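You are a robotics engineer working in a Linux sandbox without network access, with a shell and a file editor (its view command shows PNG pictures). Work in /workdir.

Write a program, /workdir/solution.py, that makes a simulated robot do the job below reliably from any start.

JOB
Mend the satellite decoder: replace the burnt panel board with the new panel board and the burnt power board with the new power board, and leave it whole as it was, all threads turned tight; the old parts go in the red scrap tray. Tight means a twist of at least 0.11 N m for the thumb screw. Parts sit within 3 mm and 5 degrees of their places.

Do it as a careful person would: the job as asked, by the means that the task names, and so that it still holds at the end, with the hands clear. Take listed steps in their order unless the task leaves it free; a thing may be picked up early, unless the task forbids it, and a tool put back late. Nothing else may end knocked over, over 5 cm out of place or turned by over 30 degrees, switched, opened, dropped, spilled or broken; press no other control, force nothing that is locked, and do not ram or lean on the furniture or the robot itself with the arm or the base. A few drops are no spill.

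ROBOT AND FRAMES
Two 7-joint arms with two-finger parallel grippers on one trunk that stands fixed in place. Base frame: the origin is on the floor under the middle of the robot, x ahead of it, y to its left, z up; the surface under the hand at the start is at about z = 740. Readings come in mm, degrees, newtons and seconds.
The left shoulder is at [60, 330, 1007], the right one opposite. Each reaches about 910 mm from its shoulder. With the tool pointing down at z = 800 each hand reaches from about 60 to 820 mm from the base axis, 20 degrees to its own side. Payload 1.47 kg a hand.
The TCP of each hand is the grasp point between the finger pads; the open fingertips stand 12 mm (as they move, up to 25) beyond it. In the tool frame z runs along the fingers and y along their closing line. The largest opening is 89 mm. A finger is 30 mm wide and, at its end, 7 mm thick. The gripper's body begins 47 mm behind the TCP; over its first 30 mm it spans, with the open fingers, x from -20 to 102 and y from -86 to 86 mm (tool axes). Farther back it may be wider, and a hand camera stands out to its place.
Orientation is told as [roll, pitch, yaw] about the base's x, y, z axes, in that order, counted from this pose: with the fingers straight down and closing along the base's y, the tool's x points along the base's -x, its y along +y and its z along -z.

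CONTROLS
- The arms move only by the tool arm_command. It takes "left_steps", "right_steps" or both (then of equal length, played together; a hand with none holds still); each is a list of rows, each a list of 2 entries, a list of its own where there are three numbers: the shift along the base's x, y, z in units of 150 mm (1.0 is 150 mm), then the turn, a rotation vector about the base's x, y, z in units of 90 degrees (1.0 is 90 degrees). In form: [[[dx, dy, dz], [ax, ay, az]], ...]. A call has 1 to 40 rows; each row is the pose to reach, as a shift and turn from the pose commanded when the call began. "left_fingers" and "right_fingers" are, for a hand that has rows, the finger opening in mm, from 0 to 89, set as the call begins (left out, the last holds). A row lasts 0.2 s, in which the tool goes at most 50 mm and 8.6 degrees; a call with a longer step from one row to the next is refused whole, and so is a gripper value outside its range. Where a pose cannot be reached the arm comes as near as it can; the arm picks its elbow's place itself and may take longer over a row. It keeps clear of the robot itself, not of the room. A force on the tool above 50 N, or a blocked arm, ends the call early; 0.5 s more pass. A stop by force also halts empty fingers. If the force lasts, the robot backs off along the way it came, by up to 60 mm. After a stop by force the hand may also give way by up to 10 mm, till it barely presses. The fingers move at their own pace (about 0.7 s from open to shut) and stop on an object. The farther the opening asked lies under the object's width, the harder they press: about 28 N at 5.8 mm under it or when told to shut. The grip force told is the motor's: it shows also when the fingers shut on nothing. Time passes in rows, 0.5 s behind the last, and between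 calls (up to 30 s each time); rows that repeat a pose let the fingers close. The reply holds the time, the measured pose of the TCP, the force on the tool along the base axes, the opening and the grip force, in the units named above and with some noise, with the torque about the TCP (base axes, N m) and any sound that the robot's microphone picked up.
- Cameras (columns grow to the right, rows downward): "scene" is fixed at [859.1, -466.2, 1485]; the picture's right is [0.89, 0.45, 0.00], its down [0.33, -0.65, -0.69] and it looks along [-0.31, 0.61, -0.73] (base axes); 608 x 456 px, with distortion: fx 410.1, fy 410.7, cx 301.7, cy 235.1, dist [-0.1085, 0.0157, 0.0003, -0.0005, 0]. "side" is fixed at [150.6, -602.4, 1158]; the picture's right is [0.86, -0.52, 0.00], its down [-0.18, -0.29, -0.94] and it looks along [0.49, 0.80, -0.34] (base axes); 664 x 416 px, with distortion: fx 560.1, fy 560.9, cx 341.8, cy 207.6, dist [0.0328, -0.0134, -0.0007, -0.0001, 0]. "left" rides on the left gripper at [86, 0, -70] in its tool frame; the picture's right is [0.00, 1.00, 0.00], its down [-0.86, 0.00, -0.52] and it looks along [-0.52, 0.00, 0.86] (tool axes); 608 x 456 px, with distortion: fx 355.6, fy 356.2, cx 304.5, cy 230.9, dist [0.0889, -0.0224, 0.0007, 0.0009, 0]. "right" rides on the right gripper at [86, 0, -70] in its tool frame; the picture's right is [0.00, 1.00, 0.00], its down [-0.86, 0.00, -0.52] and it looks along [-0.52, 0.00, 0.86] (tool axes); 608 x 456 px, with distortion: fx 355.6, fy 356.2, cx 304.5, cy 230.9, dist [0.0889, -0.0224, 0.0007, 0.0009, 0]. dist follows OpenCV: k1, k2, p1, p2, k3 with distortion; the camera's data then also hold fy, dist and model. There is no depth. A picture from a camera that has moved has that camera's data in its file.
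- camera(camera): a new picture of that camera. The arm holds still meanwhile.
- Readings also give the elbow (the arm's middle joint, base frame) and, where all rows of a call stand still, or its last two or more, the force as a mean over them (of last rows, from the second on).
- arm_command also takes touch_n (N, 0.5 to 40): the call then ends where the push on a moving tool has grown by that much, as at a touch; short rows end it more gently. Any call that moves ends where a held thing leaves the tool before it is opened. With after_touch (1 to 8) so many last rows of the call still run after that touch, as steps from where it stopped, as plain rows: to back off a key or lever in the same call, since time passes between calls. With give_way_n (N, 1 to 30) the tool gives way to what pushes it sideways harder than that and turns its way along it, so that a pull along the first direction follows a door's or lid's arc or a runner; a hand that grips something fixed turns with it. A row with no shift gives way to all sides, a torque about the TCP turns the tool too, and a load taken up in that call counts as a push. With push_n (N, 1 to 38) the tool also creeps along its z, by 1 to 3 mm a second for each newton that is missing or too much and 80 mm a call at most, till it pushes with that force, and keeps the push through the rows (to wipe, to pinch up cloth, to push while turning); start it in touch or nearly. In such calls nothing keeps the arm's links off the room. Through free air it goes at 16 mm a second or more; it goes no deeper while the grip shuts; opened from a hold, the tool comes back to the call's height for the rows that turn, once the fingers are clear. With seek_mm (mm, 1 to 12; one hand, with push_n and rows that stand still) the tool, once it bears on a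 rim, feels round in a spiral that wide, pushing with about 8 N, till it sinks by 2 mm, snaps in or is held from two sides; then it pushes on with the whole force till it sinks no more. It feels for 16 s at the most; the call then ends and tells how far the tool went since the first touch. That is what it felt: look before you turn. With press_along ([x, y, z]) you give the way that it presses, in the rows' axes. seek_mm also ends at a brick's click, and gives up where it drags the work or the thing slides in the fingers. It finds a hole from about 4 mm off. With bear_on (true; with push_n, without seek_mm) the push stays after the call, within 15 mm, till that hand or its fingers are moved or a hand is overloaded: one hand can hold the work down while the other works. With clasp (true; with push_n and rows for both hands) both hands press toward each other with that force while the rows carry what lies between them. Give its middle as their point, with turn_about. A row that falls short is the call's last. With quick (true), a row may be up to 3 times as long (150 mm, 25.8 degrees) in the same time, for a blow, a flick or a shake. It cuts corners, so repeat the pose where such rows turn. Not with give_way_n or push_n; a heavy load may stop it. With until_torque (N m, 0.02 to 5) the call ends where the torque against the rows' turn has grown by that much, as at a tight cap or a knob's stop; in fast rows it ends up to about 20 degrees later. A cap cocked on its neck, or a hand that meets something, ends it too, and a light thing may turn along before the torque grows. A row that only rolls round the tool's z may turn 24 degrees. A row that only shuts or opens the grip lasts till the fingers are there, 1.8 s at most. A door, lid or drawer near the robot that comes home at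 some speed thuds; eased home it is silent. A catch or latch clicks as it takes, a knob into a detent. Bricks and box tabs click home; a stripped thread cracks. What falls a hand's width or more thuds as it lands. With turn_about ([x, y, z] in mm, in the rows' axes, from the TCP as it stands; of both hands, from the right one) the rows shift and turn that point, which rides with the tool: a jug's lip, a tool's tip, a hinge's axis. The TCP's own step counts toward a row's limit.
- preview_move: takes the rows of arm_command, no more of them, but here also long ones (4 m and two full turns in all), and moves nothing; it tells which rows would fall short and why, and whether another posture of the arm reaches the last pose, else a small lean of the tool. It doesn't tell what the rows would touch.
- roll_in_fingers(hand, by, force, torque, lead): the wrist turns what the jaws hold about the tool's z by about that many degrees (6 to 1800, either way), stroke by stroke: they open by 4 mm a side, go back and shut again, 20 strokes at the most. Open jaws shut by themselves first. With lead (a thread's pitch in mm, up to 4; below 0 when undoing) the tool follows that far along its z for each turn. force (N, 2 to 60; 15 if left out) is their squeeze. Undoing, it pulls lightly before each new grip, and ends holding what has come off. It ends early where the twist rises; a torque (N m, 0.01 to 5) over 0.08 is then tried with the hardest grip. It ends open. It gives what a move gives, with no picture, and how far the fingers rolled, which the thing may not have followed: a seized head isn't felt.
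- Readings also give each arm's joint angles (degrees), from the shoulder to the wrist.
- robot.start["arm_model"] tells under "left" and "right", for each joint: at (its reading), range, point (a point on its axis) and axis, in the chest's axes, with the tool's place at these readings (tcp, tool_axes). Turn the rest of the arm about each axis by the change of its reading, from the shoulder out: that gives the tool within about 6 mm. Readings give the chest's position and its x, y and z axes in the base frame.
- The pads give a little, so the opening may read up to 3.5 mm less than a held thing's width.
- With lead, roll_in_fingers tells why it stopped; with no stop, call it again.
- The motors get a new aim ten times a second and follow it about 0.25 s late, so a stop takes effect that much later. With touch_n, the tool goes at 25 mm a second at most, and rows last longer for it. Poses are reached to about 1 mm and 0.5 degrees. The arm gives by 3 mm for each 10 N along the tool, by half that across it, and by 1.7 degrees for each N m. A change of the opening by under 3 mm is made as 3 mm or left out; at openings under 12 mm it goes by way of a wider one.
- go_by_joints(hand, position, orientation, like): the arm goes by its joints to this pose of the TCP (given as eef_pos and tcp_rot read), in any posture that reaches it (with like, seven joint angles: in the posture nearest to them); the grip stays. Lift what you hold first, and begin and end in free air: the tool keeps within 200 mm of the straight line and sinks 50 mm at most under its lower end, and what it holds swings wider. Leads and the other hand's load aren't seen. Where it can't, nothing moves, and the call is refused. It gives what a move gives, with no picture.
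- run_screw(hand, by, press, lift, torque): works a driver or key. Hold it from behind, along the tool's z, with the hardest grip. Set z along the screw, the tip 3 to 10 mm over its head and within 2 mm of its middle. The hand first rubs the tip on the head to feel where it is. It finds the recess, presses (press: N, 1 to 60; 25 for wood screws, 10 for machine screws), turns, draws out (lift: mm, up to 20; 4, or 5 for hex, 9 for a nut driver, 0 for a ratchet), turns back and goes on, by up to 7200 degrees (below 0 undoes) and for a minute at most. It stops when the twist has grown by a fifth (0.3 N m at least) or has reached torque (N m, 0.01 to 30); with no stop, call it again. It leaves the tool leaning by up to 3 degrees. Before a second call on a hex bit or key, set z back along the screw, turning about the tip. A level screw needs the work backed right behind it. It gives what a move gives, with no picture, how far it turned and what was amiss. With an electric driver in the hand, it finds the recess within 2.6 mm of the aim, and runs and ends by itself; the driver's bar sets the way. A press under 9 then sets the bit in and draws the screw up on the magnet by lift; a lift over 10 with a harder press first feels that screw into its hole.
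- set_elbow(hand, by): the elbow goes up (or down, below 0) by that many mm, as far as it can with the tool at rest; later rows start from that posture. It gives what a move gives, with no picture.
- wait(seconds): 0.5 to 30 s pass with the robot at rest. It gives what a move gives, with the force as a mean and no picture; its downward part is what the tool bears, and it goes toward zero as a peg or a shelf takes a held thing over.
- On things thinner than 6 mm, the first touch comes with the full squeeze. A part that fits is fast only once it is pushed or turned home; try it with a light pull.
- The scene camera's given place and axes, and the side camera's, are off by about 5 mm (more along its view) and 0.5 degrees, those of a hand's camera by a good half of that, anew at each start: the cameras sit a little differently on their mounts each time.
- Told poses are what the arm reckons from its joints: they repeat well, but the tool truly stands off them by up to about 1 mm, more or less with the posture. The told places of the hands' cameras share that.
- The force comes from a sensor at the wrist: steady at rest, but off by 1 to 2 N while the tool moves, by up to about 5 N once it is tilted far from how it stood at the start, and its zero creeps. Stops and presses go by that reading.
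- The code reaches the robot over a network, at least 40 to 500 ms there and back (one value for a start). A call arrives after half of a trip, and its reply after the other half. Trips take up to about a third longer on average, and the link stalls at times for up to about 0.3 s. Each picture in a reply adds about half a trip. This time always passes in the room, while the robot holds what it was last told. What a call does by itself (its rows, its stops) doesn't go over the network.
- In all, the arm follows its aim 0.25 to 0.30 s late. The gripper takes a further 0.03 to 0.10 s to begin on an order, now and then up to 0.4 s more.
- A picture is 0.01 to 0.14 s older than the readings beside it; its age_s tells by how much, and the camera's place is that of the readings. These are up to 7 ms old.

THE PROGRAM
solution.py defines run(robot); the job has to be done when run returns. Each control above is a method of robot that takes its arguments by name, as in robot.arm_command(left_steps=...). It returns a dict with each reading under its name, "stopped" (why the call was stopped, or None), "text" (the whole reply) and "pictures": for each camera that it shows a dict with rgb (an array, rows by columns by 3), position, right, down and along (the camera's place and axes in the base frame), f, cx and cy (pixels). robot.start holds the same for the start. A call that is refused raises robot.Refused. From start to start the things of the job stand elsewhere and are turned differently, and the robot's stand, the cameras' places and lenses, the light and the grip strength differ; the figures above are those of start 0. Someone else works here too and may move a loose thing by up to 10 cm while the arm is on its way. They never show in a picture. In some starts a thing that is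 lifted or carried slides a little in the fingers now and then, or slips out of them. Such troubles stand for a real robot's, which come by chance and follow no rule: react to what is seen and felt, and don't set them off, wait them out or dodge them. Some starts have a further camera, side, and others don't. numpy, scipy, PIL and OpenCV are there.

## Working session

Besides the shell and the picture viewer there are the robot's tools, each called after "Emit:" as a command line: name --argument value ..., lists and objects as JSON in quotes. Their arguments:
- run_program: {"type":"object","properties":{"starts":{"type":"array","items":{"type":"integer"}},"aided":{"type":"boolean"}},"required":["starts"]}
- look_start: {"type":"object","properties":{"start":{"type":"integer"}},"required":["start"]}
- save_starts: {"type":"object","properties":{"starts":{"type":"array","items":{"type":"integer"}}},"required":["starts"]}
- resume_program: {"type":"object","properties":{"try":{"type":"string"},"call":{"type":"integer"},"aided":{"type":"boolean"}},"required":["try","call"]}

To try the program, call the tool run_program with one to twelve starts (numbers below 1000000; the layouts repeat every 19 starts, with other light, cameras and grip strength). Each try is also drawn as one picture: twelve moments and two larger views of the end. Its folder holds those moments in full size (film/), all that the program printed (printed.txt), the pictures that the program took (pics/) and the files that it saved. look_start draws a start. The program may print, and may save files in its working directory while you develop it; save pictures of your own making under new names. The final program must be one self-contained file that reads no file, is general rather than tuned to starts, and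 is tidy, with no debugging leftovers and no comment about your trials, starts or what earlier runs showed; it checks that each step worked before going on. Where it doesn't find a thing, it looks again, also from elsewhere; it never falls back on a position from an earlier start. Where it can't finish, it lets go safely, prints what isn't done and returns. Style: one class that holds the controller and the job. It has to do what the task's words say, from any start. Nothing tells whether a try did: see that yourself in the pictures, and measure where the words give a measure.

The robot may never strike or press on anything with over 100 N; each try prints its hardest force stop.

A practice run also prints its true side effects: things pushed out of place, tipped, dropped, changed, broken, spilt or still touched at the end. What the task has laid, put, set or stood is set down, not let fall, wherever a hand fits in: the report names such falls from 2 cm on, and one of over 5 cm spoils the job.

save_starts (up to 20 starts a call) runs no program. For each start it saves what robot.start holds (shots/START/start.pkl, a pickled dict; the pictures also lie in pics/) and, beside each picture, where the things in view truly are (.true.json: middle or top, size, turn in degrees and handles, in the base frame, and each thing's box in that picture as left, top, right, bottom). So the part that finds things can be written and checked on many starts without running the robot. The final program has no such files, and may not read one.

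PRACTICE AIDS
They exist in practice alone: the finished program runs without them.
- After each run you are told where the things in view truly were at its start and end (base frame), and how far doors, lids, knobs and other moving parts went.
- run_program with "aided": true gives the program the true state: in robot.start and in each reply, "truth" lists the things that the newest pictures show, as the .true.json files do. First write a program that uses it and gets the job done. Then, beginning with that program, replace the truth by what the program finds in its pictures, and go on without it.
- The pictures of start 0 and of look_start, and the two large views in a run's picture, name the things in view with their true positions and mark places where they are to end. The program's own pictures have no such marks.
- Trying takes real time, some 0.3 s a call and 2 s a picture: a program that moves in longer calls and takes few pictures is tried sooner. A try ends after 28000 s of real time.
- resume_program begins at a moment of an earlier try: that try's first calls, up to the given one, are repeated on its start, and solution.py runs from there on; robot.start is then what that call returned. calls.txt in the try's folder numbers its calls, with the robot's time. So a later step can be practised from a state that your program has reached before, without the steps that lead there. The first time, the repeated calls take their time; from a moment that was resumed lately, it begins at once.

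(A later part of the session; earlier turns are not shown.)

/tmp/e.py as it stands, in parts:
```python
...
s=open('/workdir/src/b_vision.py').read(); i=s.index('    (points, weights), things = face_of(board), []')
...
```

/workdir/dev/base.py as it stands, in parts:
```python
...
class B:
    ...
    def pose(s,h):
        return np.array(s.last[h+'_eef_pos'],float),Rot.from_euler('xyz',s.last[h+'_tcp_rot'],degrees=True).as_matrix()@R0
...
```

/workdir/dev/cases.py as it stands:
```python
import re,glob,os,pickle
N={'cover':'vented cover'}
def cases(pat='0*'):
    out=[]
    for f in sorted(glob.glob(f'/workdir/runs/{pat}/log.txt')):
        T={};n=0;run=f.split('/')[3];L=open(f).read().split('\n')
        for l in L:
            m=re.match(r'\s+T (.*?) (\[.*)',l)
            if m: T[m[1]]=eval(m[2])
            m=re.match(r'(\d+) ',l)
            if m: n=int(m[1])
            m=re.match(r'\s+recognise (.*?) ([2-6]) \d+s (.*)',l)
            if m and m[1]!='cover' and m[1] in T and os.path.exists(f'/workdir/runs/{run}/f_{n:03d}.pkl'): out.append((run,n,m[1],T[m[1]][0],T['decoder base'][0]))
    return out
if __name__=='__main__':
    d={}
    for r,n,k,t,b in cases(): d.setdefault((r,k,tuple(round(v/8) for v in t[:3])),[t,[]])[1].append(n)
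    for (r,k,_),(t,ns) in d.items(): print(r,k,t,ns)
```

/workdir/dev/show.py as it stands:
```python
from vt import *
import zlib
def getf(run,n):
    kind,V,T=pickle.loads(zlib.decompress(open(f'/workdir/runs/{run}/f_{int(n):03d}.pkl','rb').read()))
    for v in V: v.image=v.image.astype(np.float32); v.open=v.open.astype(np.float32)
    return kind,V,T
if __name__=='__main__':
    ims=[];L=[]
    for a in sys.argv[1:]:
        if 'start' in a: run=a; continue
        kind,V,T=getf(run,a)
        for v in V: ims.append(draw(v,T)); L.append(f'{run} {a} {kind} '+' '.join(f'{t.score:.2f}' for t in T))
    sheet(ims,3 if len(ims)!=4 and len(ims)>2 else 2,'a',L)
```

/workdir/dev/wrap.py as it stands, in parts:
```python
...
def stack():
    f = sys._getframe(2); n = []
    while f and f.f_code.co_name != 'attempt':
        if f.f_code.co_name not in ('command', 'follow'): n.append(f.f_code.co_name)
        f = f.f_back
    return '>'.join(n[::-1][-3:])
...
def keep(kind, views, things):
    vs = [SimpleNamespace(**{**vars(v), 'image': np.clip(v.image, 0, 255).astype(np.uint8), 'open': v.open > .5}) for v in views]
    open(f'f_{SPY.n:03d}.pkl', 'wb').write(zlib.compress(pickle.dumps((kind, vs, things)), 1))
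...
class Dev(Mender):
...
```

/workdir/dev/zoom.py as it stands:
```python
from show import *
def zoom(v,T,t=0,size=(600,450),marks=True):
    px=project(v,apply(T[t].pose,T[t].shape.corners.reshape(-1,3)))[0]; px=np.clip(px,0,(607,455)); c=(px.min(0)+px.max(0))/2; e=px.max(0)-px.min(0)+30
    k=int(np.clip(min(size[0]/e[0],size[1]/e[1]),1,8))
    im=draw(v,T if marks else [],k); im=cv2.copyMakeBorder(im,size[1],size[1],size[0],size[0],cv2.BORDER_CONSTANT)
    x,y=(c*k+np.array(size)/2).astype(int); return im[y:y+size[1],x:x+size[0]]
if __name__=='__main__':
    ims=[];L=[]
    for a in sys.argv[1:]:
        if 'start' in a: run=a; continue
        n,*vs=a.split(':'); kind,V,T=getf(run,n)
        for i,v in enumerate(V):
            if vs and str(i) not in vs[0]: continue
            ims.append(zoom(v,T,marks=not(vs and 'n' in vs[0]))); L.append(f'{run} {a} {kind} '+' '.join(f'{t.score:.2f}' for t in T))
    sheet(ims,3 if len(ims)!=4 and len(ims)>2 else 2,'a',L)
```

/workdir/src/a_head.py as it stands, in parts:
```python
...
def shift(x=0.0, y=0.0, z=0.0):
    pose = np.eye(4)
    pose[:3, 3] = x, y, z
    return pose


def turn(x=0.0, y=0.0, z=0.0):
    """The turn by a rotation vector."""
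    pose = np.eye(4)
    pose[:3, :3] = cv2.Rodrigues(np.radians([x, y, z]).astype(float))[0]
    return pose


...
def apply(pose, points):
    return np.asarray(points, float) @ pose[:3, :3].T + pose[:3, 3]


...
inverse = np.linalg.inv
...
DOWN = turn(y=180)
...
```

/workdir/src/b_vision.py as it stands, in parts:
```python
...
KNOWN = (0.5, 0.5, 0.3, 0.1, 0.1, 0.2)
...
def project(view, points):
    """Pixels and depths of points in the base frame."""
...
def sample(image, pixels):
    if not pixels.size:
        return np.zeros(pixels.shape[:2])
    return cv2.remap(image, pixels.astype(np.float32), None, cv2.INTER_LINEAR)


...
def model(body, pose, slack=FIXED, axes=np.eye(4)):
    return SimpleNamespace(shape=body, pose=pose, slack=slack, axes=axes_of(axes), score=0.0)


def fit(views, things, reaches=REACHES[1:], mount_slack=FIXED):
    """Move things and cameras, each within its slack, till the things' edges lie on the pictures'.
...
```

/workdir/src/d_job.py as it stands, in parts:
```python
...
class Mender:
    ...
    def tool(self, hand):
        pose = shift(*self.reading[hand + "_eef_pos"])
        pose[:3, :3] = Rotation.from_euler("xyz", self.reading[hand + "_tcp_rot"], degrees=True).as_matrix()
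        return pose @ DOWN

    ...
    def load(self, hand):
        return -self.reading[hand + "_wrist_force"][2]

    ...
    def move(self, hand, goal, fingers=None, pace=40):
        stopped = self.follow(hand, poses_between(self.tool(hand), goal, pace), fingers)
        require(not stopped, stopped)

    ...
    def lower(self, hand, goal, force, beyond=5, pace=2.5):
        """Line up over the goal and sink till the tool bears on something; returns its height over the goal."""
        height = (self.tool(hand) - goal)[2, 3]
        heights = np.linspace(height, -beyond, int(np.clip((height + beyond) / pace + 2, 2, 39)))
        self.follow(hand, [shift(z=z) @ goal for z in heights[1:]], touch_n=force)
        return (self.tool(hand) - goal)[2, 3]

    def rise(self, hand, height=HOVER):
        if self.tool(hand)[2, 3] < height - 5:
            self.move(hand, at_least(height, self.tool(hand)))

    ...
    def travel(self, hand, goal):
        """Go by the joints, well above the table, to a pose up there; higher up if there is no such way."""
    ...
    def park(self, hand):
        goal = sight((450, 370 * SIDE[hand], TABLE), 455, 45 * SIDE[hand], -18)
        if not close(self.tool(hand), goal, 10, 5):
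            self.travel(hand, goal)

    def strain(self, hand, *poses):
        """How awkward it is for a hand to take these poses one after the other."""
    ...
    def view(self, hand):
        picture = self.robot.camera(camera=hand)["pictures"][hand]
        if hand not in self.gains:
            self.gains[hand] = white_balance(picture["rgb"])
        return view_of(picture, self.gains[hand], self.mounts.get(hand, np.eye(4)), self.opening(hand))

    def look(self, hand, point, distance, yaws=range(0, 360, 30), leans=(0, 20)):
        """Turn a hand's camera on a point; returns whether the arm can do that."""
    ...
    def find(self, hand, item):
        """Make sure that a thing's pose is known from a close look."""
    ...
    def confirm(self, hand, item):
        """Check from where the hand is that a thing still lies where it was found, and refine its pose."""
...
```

```bash
cd /workdir; python dev/rep.py 039; python dev/cases.py | grep ^039
```

```text
039_start65 Not done: fit the new | 
     161 DROP new panel board (-23 -47 z19 y-3 t89) 180 BLOCK NP; 200 BLOCK NP; 220 BLOCK NP; 240 BLOCK NP; 260 BLOCK NP; 280 BLOCK NP; 300 BLOCK NP;
039_start66 Not done: fit the new | 
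     127 DROP burnt panel board (313 159 z8 y-2 t90) 
     183 DROP new panel board (-10 -51 z17 y4 t92) 202 BLOCK NP; 222 BLOCK NP; 242 BLOCK NP; 262 BLOCK NP; 282 BLOCK NP; 302 BLOCK NP; 322 BLOCK NP;
039_start67 The decoder is mended. | 
     127 DROP burnt panel board (67 13 z21 y4 t90) 148 BLOCK OP; 170 BLOCK OP; 192 BLOCK OP; 233 left NOHOLD NP; 
     324 DROP burnt power board (172 230 z33 y-1 t16) 
     347 DROP burnt power board (264 277 z16 y-1 t0) 
     375 DROP new power board (-75 18 z29 y7 t18)
039_start68 The decoder is mended. | 
     224 DROP new power board (-183 21 z12 y-63 t0)
039_start69 The decoder is mended. | 
     127 DROP burnt panel board (57 14 z20 y0 t95) 
     186 DROP new panel board (-34 -36 z28 y32 t68) 202 NP LAY; 
     305 DROP new power board (-72 34 z38 y9 t36)
039_start70 The decoder is mended. | 
     158 DROP new panel board (-69 -41 z32 y11 t88) 174 NP LAY; 
     197 SLIP new panel board (-216 -47 z4 y29 t90) 
     280 DROP burnt power board (168 175 z16 y88 t0) 
     332 SLIP cover (-8 157 z24 y5 t0) scr (-110 203 z39 y44 t0) (83 221 z39 y46 t0)
039_start71 Not done: put the burn | 
     127 DROP burnt panel board (159 70 z4 y-17 t90) 145 right NOHOLD OP; 166 BLOCK OP; 185 right NOHOLD OP; 206 BLOCK OP; 225 right NOHOLD OP; 246 BLOCK OP; 265 right NOHOLD OP;
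039_start72 Not done: put the burn | 
     127 DROP burnt panel board (35 4 z16 y-12 t90) 170 BLOCK OP; 238 OP UNSEEN; 303 OP UNSEEN; 368 OP UNSEEN; 433 OP UNSEEN; 498 OP UNSEEN; 563 OP UNSEEN;
039_start65 new panel board (404.0, 3.0, 759.0, -93.0, 89) [172]
039_start65 new panel board (409.0, 5.0, 755.0, -106.0, 48) [192]
039_start65 new panel board (415.0, 5.0, 753.0, -108.0, 77) [212, 232]
039_start65 new panel board (431.0, 3.0, 751.0, -108.0, 90) [252]
039_start65 new panel board (427.0, 5.0, 751.0, -108.0, 90) [272, 292]
039_start66 burnt panel board (612.0, -332.0, 748.0, -92.0, 90) [140, 156]
039_start66 new panel board (401.0, -9.0, 757.0, -86.0, 92) [194]
039_start66 new panel board (409.0, -6.0, 754.0, -106.0, 66) [214, 234, 254]
039_start66 new panel board (415.0, -6.0, 751.0, -107.0, 90) [274, 294, 314]
039_start67 burnt panel board (464.0, -86.0, 761.0, -86.0, 90) [140, 162, 184, 206]
039_start67 new panel board (368.0, 312.0, 744.0, 156.0, 90) [244, 250]
039_start67 burnt power board (680.0, -190.0, 773.0, -91.0, 16) [337]
039_start67 burnt power board (727.0, -282.0, 756.0, -91.0, 0) [360]
039_start67 new power board (468.0, 57.0, 769.0, -83.0, 18) [386]
039_start68 new power board (471.0, 196.0, 752.0, -153.0, 0) [235]
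039_start69 burnt panel board (465.0, -44.0, 760.0, -90.0, 95) [140]
039_start69 new panel board (414.0, 47.0, 768.0, -58.0, 68) [197]
039_start69 new panel board (404.0, 253.0, 744.0, -59.0, 90) [216]
039_start69 new power board (484.0, 85.0, 778.0, -81.0, 36) [316]
039_start70 new panel board (408.0, 84.0, 772.0, -78.0, 88) [169]
039_start70 new panel board (392.0, 304.0, 744.0, -78.0, 90) [188]
039_start70 new panel board (400.0, 231.0, 744.0, -60.0, 90) [208]
039_start70 burnt power board (629.0, -150.0, 756.0, -1.0, 0) [293]
039_start71 burnt panel board (522.0, -180.0, 744.0, -107.0, 90) [140, 158]
039_start71 burnt panel board (519.0, -183.0, 744.0, -106.0, 90) [180, 198, 220, 238]
039_start71 burnt panel board (515.0, -188.0, 744.0, -110.0, 90) [260]
039_start72 burnt panel board (455.0, -58.0, 756.0, -103.0, 90) [140, 156, 162, 184, 199, 205, 211, 226, 232, 238, 249, 264, 270, 276, 291, 297, 303, 314, 329, 335, 341, 356, 362, 368, 379, 394, 400, 406, 421, 427, 433, 444, 459, 465, 471, 486, 492, 498, 509, 524, 530, 536, 551, 557, 563]
```

```bash
cd /workdir && W=170 dev/lg 039_start71 140 166 'pic|swing|park'; W=170 dev/lg 039_start65 172 200 'pic|swing|park'; cd dev; python zoom.py 039_start65 172:0 212:0 292:0 039_start71 140:0 039_start72 140:0 184:0
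```

```text
 recognise burnt panel board 3 6s 0.85 0.24 [ 523.6 -181.1 747.8] yaw -108.1 tilt [72.6 -2.1]
 fit confirm 0.76 [ 523.2 -180.5 750.3] yaw -106.7 tilt [72.6 -1.4] moved [-0.3 2.3 1.3] [ 0. 1.6 -0.4]
 fit confirm 0.78 [ 524. -184.8 750.3] yaw -106.8 tilt [72.6 -1.4] moved [ 3.9 0.5 -1.9] [-0. -0.1 -0. ]
!!!!! 145 RuntimeError('the right hand has no proper hold of the burnt panel board')
===== draw the hands clear 145
146 t342 clear_hands>set_fingers l 472.0 392.1 1106.9 | 0 18 45 F 0.0 0.7 0.3 Tz 0.03 w 28.1 0 q -13 -149 
147 t344 let_go>set_fingers r 520.8 -216.4 770.3 | 17 2 74 F -0.4 0.6 2.6 Tz -0.01 w 38.2 0 q -1 112 
148 t345 rise>move r 520.6 -216.9 889.6 | 18 2 74 F -0.3 -0.8 0.2 Tz -0.05 w 38.2 0 q -2 114 
===== put the burnt panel board in the tray 149
151 t354 look>set_fingers r 630.4 -228.1 994.7 | 0 0 -60 F -0.3 -0.5 0.1 Tz -0.01 w 88.9 0 q 0 -110 
 recognise scrap tray 1 1s 0.94 0.00 [ 649.1 -260.2 740. ] yaw 90.1 tilt [-0. 0.]
 recognise burnt panel board 3 6s 0.84 0.23 [ 523.9 -180.8 748.3] yaw -108.1 tilt [72.5 -1.7]
 fit confirm 0.69 [ 524.8 -181. 748. ] yaw -106.9 tilt [72.5 -1.5] moved [-0.1 -0.1 -1. ] [-0. 1.2 0.1]
 fit confirm 0.72 [ 523.9 -184. 748. ] yaw -106.9 tilt [72.5 -1.5] moved [ 3. -0.1 -0. ] [0. 0. 0.]
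 T burnt panel board [(522, -180, 744, -107, 89)]
 T burnt panel board [(521, -184, 747, -108, 70)]
!!!!! 166 RuntimeError('something is in the way of the fingers at the burnt panel board')
===== draw the hands clear 166
 recognise new panel board 3 6s 1.08 0.26 [403.5 2.3 761.8] yaw -93.1 tilt [87.7 9.8]
 fit confirm 1.00 [403.9 2.5 762.8] yaw -93.2 tilt [88.2 9.9] moved [-0.4 0.9 -0.3] [ 0.6 -0.1 -0.2]
 fit confirm 1.00 [403.9 2.6 762.9] yaw -93.2 tilt [88.2 9.9] moved [-0.1 0.1 -0. ] [-0. 0. 0.]
 T new panel board [(410, 5, 755, -105, 51)]
!!!!! 180 RuntimeError('something is in the way of the fingers at the new panel board')
===== draw the hands clear 180
181 t411 clear_hands>set_fingers l 432.2 0.3 775.0 | -1 12 -93 F -1.3 0.1 3.2 Tz -0.02 w 13.4 0 q -2 138 
 T new panel board [(409, 4, 755, -105, 45)]
 T burnt power board [(468, 36, 766, -90, 0)]
182 t412 clear_hands>move l 432.2 -11.9 829.9 | -1 12 -93 F -0.7 0.6 0.5 Tz -0.02 w 14.1 0 q -2 138 
 T new panel board [(409, 5, 755, -106, 48)]
183 t413 rise>move l 432.3 -12.2 890.2 | -1 12 -93 F -0.7 0.3 0.3 Tz -0.02 w 14.1 0 q -2 137 
185 t421 clear_hands>set_fingers r 471.9 -392.1 1107.2 | 0 18 -45 F -0.4 -0.3 0.3 Tz -0.04 w 26.9 0 q -17 -149 
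===== fit the new panel board 185
187 t424 look>set_fingers l 402.7 2.2 907.8 | 0 0 15 F -0.7 0.5 0.4 Tz 0.01 w 89.0 0 q 4 -121 
 recognise new panel board 3 6s 1.11 0.21 [410.2 4.1 756.8] yaw -106.4 tilt [46.7 0.1]
 fit confirm 0.98 [410.3 4.1 757.2] yaw -106.4 tilt [46.6 -0.3] moved [-0. 0.4 0.2] [-0. -0.2 0.3]
 fit confirm 0.98 [411.7 5. 757.2] yaw -103.6 tilt [46.6 -0.3] moved [-1.2 0.8 -0.8] [0. 2. 1.9]
 T decoder base [(453, -20, 763, -90, 0)]
 T new panel board [(411, 4, 755, -107, 48)]
 T burnt power board [(470, 35, 766, -90, 0)]
 T new panel board [(411, 4, 755, -107, 49)]
 T new panel board [(419, 3, 759, -108, 19)]
!!!!! 200 RuntimeError('something is in the way of the fingers at the new panel board')
===== draw the hands clear 200
```

View /workdir/v/a.png

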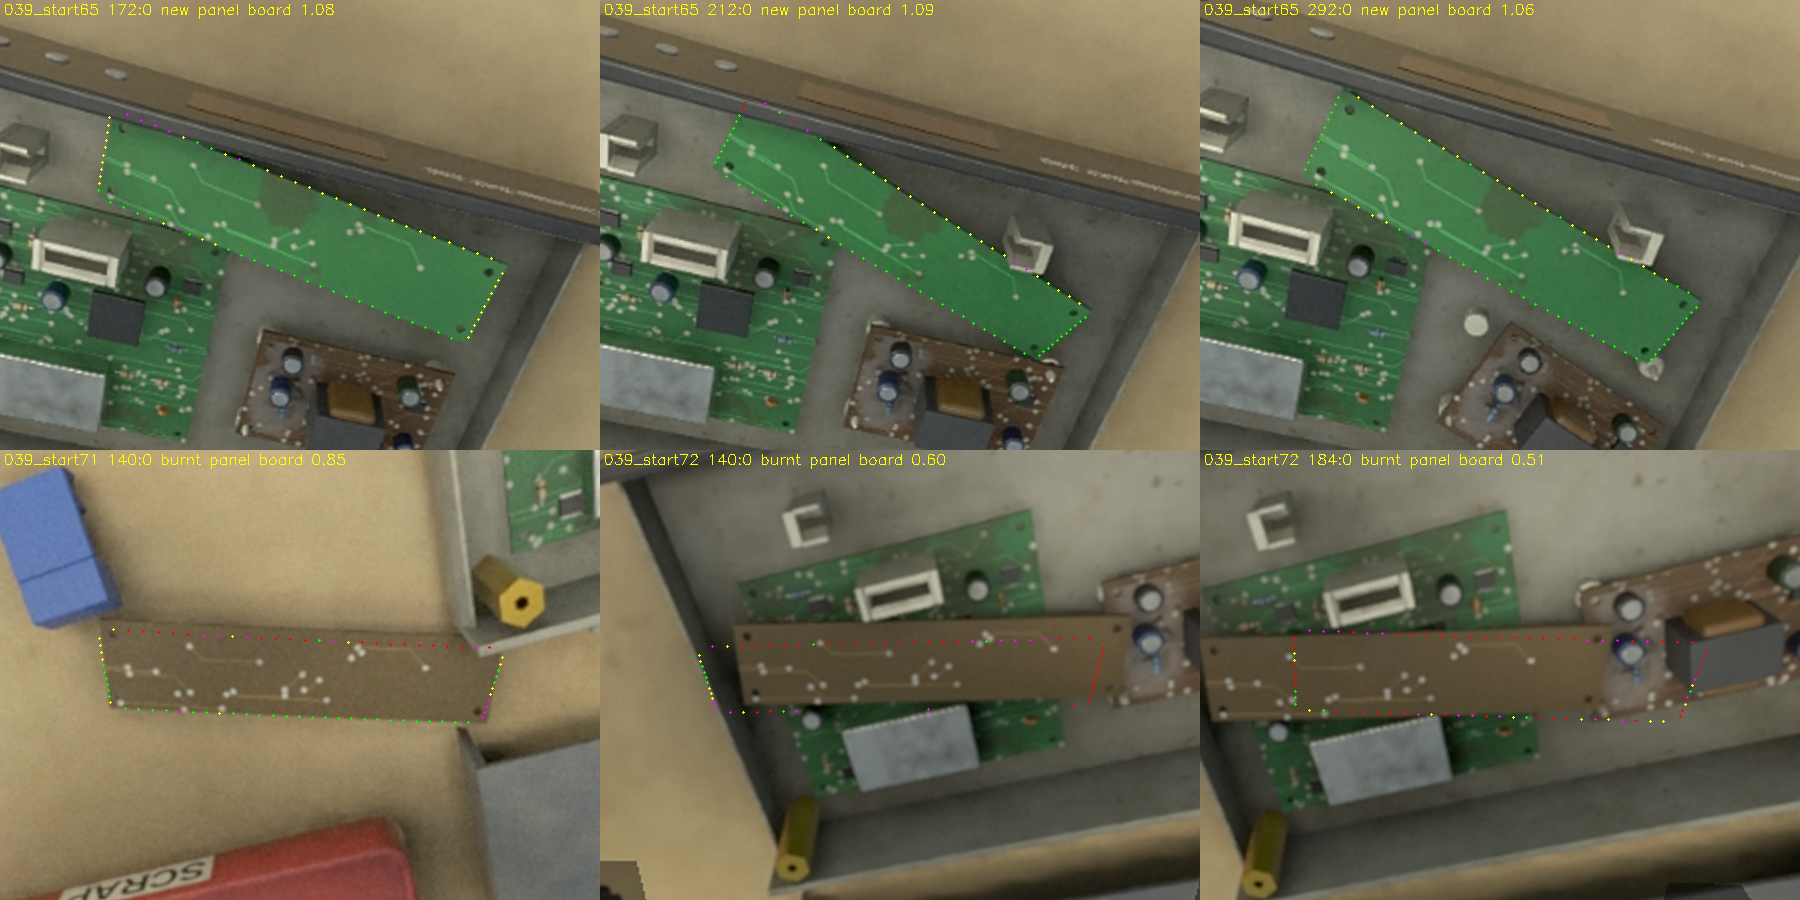

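```bash
cd /workdir && python dev/rep.py 02 03 | grep -E "SLIP" | grep -v "cover\|decoder" | cut -c1-130; cd dev; python zoom.py 039_start71 140 039_start67 140
```

```text
     219 SLIP new power board (-54 17 z26 y1 t5) 228 NW MOVED; 235 NW MOVED; 244 BLOCK NW; 254 NW MOVED;
     242 SLIP new power board (-96 181 z12 y-38 t0) 285 part is not where it should be; 307 part is not where it should be; 330 pa
     261 SLIP stopped in row 5 (right hand): the held thing left the tool; the commanded pose is now the measured one ? 295 screw'
     91 SLIP stopped in row 5 (right hand): the held thing left the tool; the commanded pose is now the measured one ? 155 name 'C
     91 SLIP stopped in row 5 (right hand): the held thing left the tool; the commanded pose is now the measured one ? 155 name 'C
     160 SLIP new panel board (2 -21 z24 y-15 t175)
     25 SLIP stopped in row 3 (left hand): the held thing left the tool; the commanded pose is now the measured one ?
     157 SLIP new panel board (-33 -21 z23 y7 t90) 168 BLOCK NP; 180 BLOCK NP; 192 BLOCK NP; 204 BLOCK NP;
     122 SLIP stopped in row 6 (right hand): the held thing left the tool; the commanded pose is now the measured one ? 
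     137 SLIP stopped in row 6 (right hand): the held thing left the tool; the commanded pose is now the measured one ? 230 tray M
     291 SLIP stopped (right hand): the held thing left the tool; the commanded pose is now the measured one ? 307 tray MOVED; 328
     25 SLIP stopped in row 3 (left hand): the held thing left the tool; the commanded pose is now the measured one ?
     125 SLIP burnt panel board (57 15 z26 y15 t83) 149 right NOHOLD OP; 173 right NOHOLD OP; 191 right NOHOLD OP; 209 right NOHOL
     225 SLIP stopped in row 2 (left hand): the held thing left the tool; the commanded pose is now the measured one ?
     154 SLIP new panel board (-203 64 z4 y16 t90)
     220 SLIP new power board (-146 -17 z12 y77 t0)
     197 SLIP new panel board (-216 -47 z4 y29 t90) 
```

View /workdir/v/a.png

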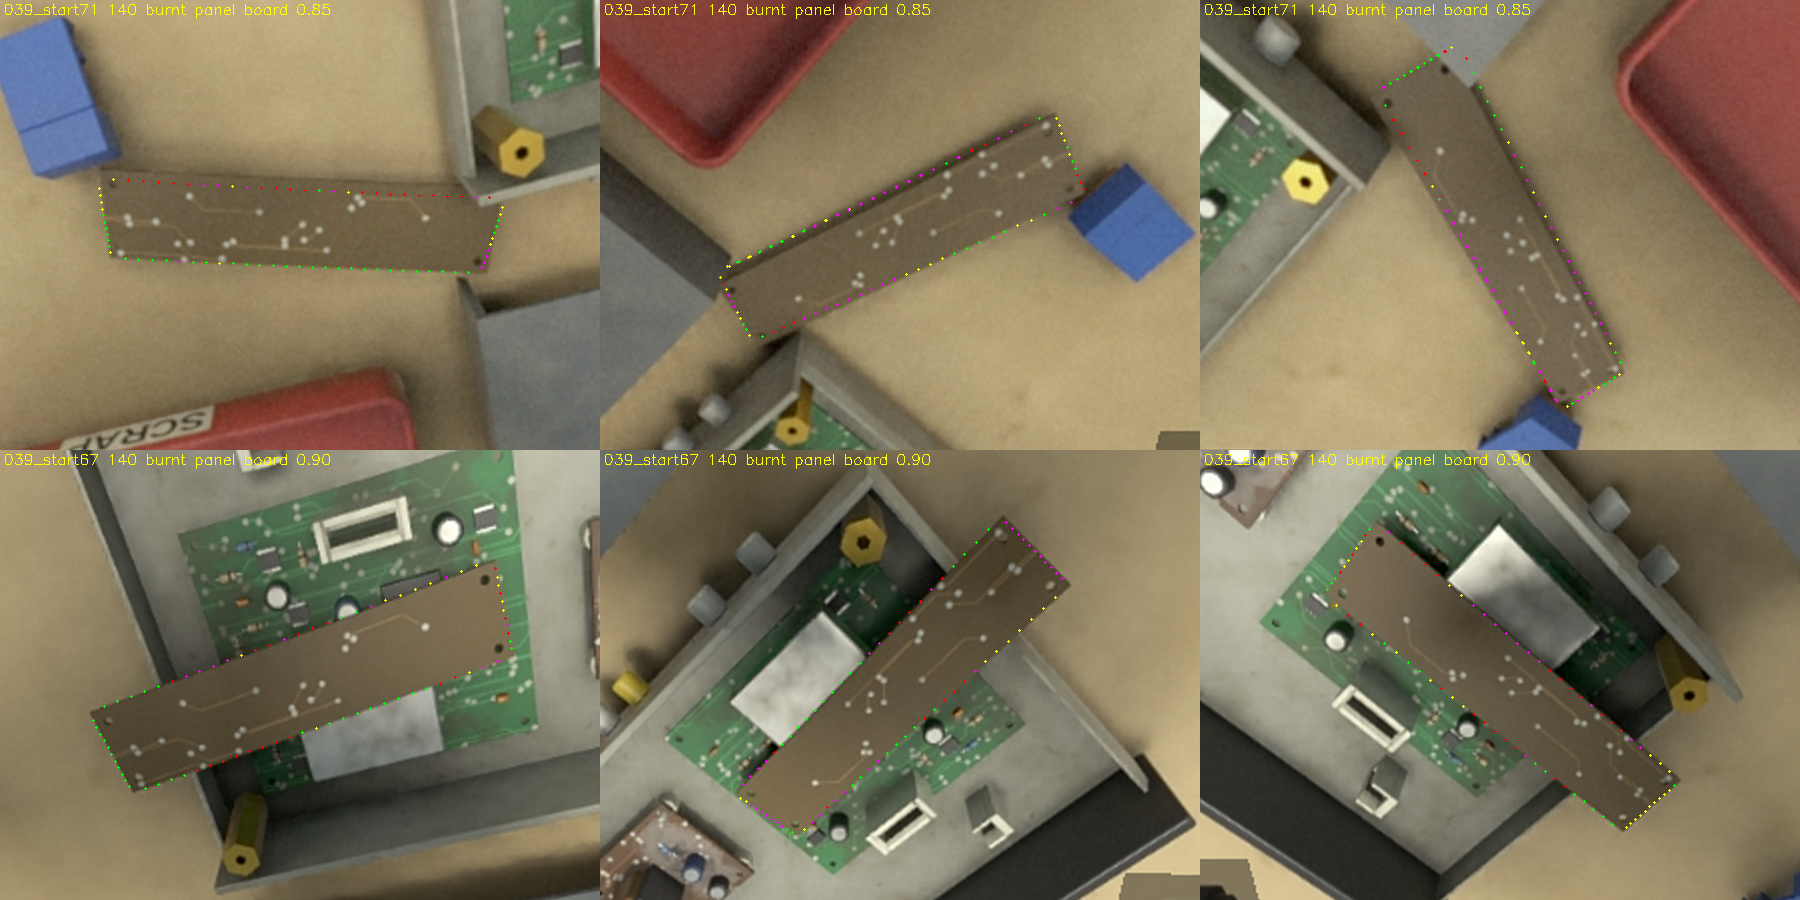

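```bash
cd /workdir && cat dev/x5.py | head -30; ls runs/039_start68/state_*; grep -n "=====" runs/039_start68/log.txt; cat > dev/x6.py <<'E'

def probe(s):
    h='right'; s.park('left'); s.case.view=None; s.find(h,s.case)
    for opening in (34,):
      first=True
      for g in (6,7.5,9,10.5,12,13.5,15,17,19,22):
        goal=s.case.pose@shift(0,-75.3-g-opening/2,26)@DOWN
        goal=min((goal,goal@turn(z=180)),key=lambda p:s.strain(h,p))
        if first: s.travel(h,shift(z=125)@goal); s.confirm(h,s.case); first=False
        s.move(h,shift(z=55)@goal,opening,pace=20)
        z=s.lower(h,goal,2.5,beyond=0,pace=2)
        print(opening,g,'tcp',apply(inverse(s.case.pose),s.tool(h)[:3,3]),s.reading[h+'_wrist_force'])
        s.move(h,shift(z=55)@goal,pace=20)
    s.rise(h)
    V=[s.view(h) for y in (0,120,240) if s.look(h,apply(s.case.pose,(20,5,10)),235,(y-15,y+15))]
    keep('x',V,[model(s.case.shape,s.case.pose)]); print(SPY.n)
Dev.steps=lambda s:[('probe',probe,s)]
E

```

```text
def probe(s):
    h='right'; s.case.view=None
    s.reach_screw(h,SCREWS[0],-1)
    s.stroke(h,-1,0); s.stroke(h,1,0,until_torque=0.06)
    s.set_fingers(h,28)
    s.reach_screw(h,SCREWS[0],1)
    s.stroke(h,1,0,until_torque=0.06)
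    for k in range(3): s.command(h,[((0,0,0.7),(0,0,0))]*3)
    s.command(h,[((0,0,-2.1),(0,0,0))]*3)
    s.set_fingers(h,28)
    s.reach_screw(h,SCREWS[1],1)
    s.set_fingers(h,0)
    for k in range(5): s.command(h,[((0,0,0.7),(0,0,0))]*3)
    s.command(h,[((0,0,0),(0,0,k*10)) for k in range(1,7)])
    s.command(h,[((0,0,0),(0,0,0))]*3)
    s.command(h,[((0,0,-3.5),(0,0,0))]*3)
    s.set_fingers(h,28)
    s.pick(h,s.cover,[s.cover_spot()])
    s.move(h, shift(z=8) @ s.tool(h), pace=3)
Dev.steps=lambda s:[('probe',probe,s)]
runs/039_start68/state_0.pkl
runs/039_start68/state_113.pkl
runs/039_start68/state_131.pkl
runs/039_start68/state_169.pkl
runs/039_start68/state_193.pkl
runs/039_start68/state_211.pkl
runs/039_start68/state_228.pkl
runs/039_start68/state_255.pkl
runs/039_start68/state_285.pkl
runs/039_start68/state_305.pkl
runs/039_start68/state_32.pkl
runs/039_start68/state_325.pkl
runs/039_start68/state_41.pkl
runs/039_start68/state_9.pkl
runs/039_start68/state_93.pkl
1:===== find the decoder 0
18:===== bring the decoder within reach of both hands 9
61:===== set up the left camera 32
62:===== set up the right camera 32
74:===== take the cover off 41
166:===== pull the link plug 93
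203:===== put the burnt panel board in the tray 113
233:===== fit the new panel board 131
297:===== put the link plug back 169
345:===== put the burnt power board in the tray 193
374:===== fit the new power board 211
397:===== draw the hands clear 224
402:===== fit the new power board 228
449:===== put the cover back 255
532:===== tighten thumb screw 1 285
575:===== tighten thumb screw 2 305
619:===== put the decoder back where it stood 325
669:===== draw the hands clear 349
```

```bash
cd /workdir && python build.py dev troubles=0 resume=039_start68:211 extra=dev/x6.py
```

```text
(no output)
```

Emit:
resume_program --try "039_start68" --call 211 --aided true

```text
start 68: the program ran to its end; ended at 557 s after 42 calls; force stops 0; side effects: none; picture: runs/040_start68/film.png
truly, at the start (base frame, mm): decoder base middle [567.0, 87.0, 763.0], turned -63.0 degrees; new power board middle [471.0, 303.0, 752.0], turned 156.0 degrees; new panel board middle [627.0, 281.0, 744.0], turned 9.0 degrees; vented cover middle [567.0, 87.0, 774.0], turned -63.0 degrees; thumb screw middle [574.0, 200.0, 789.0], turned -63.0 degrees; thumb screw middle [662.0, 26.0, 789.0], turned -63.0 degrees; red scrap tray top [700.0, -210.0, 744.0], turned -90.0 degrees; scrap tray middle [700.0, -210.0, 754.0], turned -90.0 degrees
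truly, at the end (base frame, mm): decoder base middle [450.0, 13.0, 763.0], turned -90.0 degrees; new power board middle [471.0, 303.0, 752.0], turned 156.0 degrees; new panel board middle [399.0, 13.0, 765.0], turned -90.0 degrees; vented cover middle [625.0, 14.0, 764.0], turned -90.0 degrees; link plug middle [415.0, -26.0, 773.0], turned -90.0 degrees; thumb screw middle [682.0, 111.0, 779.0], turned -50.0 degrees; thumb screw middle [680.0, -85.0, 779.0], turned -50.0 degrees; burnt panel board middle [653.0, -189.0, 748.0], turned -91.0 degrees; burnt power board middle [700.0, -190.0, 756.0], turned 90.0 degrees; red scrap tray top [700.0, -210.0, 744.0], turned -90.0 degrees; scrap tray middle [700.0, -210.0, 754.0], turned -90.0 degrees; decoder leaflet middle [892.0, 104.0, 873.0], turned -91.0 degrees
34 6 tcp [ -1.5 -97.1  71.4] [-0.2, -0.3, -0.1]
34 7.5 tcp [  0.2 -99.7  64.4] [-0.4, -0.2, -0.7]
34 9 tcp [  -0.  -101.4   63.7] [-0.2, -0.1, -0.7]
34 10.5 tcp [  -0.  -102.4   63.8] [-0.4, -0.4, -0.4]
34 12 tcp [  -0.  -104.1   63.5] [-0.2, -0.3, -0.6]
34 13.5 tcp [  -0.3 -106.4   31.2] [-0.2, -0.3, -0.7]
34 15 tcp [   0.6 -107.1   30.7] [-0.2, -0.5, -0.7]
34 17 tcp [  -0.5 -109.    28.4] [-0.4, -0.5, -0.6]
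34 19 tcp [   0.4 -111.6   26. ] [-0.1, -0.5, -0.8]
34 22 tcp [  -0.3 -114.3   25.9] [-0.4, -0.2, -0.9]
253
The decoder is mended.
clock 556.2 calls 253
```

```bash
cd /workdir/dev && grep -n -B2 "fit measure" ../runs/039_start68/log.txt | grep pic | head -8; cat > t31.py <<'E'
from t9 import *
k,V,T=getf('040_start68',253)
P=T[0].pose; m=model(T[0].shape,P,KNOWN); fit(V,[m]); P=m.pose
ims=[]
for v,h in ((V[0],10),(V[1],10)):
    g=np.mgrid[75:-80:-.25,-115:115:.25]; pts=np.stack([g[1],g[0],0*g[0]+h],-1)
    im=sample(v.image,project(v,apply(P,pts))[0]); im=np.clip(im[...,::-1]*1.4,0,255).astype(np.uint8).copy()
    for x in range(-100,101,20): cv2.line(im,((x+115)*4,0),((x+115)*4,8),(0,255,255)); cv2.putText(im,str(x),((x+115)*4-10,22),0,.4,(0,255,255))
    ims.append(im); print(apply(inverse(P),v.eye[:3,3]))
cv2.imwrite('/workdir/v/a.png',np.hstack(ims))
E
python t31.py
```

```text
275-160 pic right
276-161 pic left
282-163 pic right
283-164 pic left
292-168 pic right
293-169 pic left
316-182 pic right
317-183 pic left
[ -5.28 -83.67 232.91]
[ 85.15  68.29 232.45]
```

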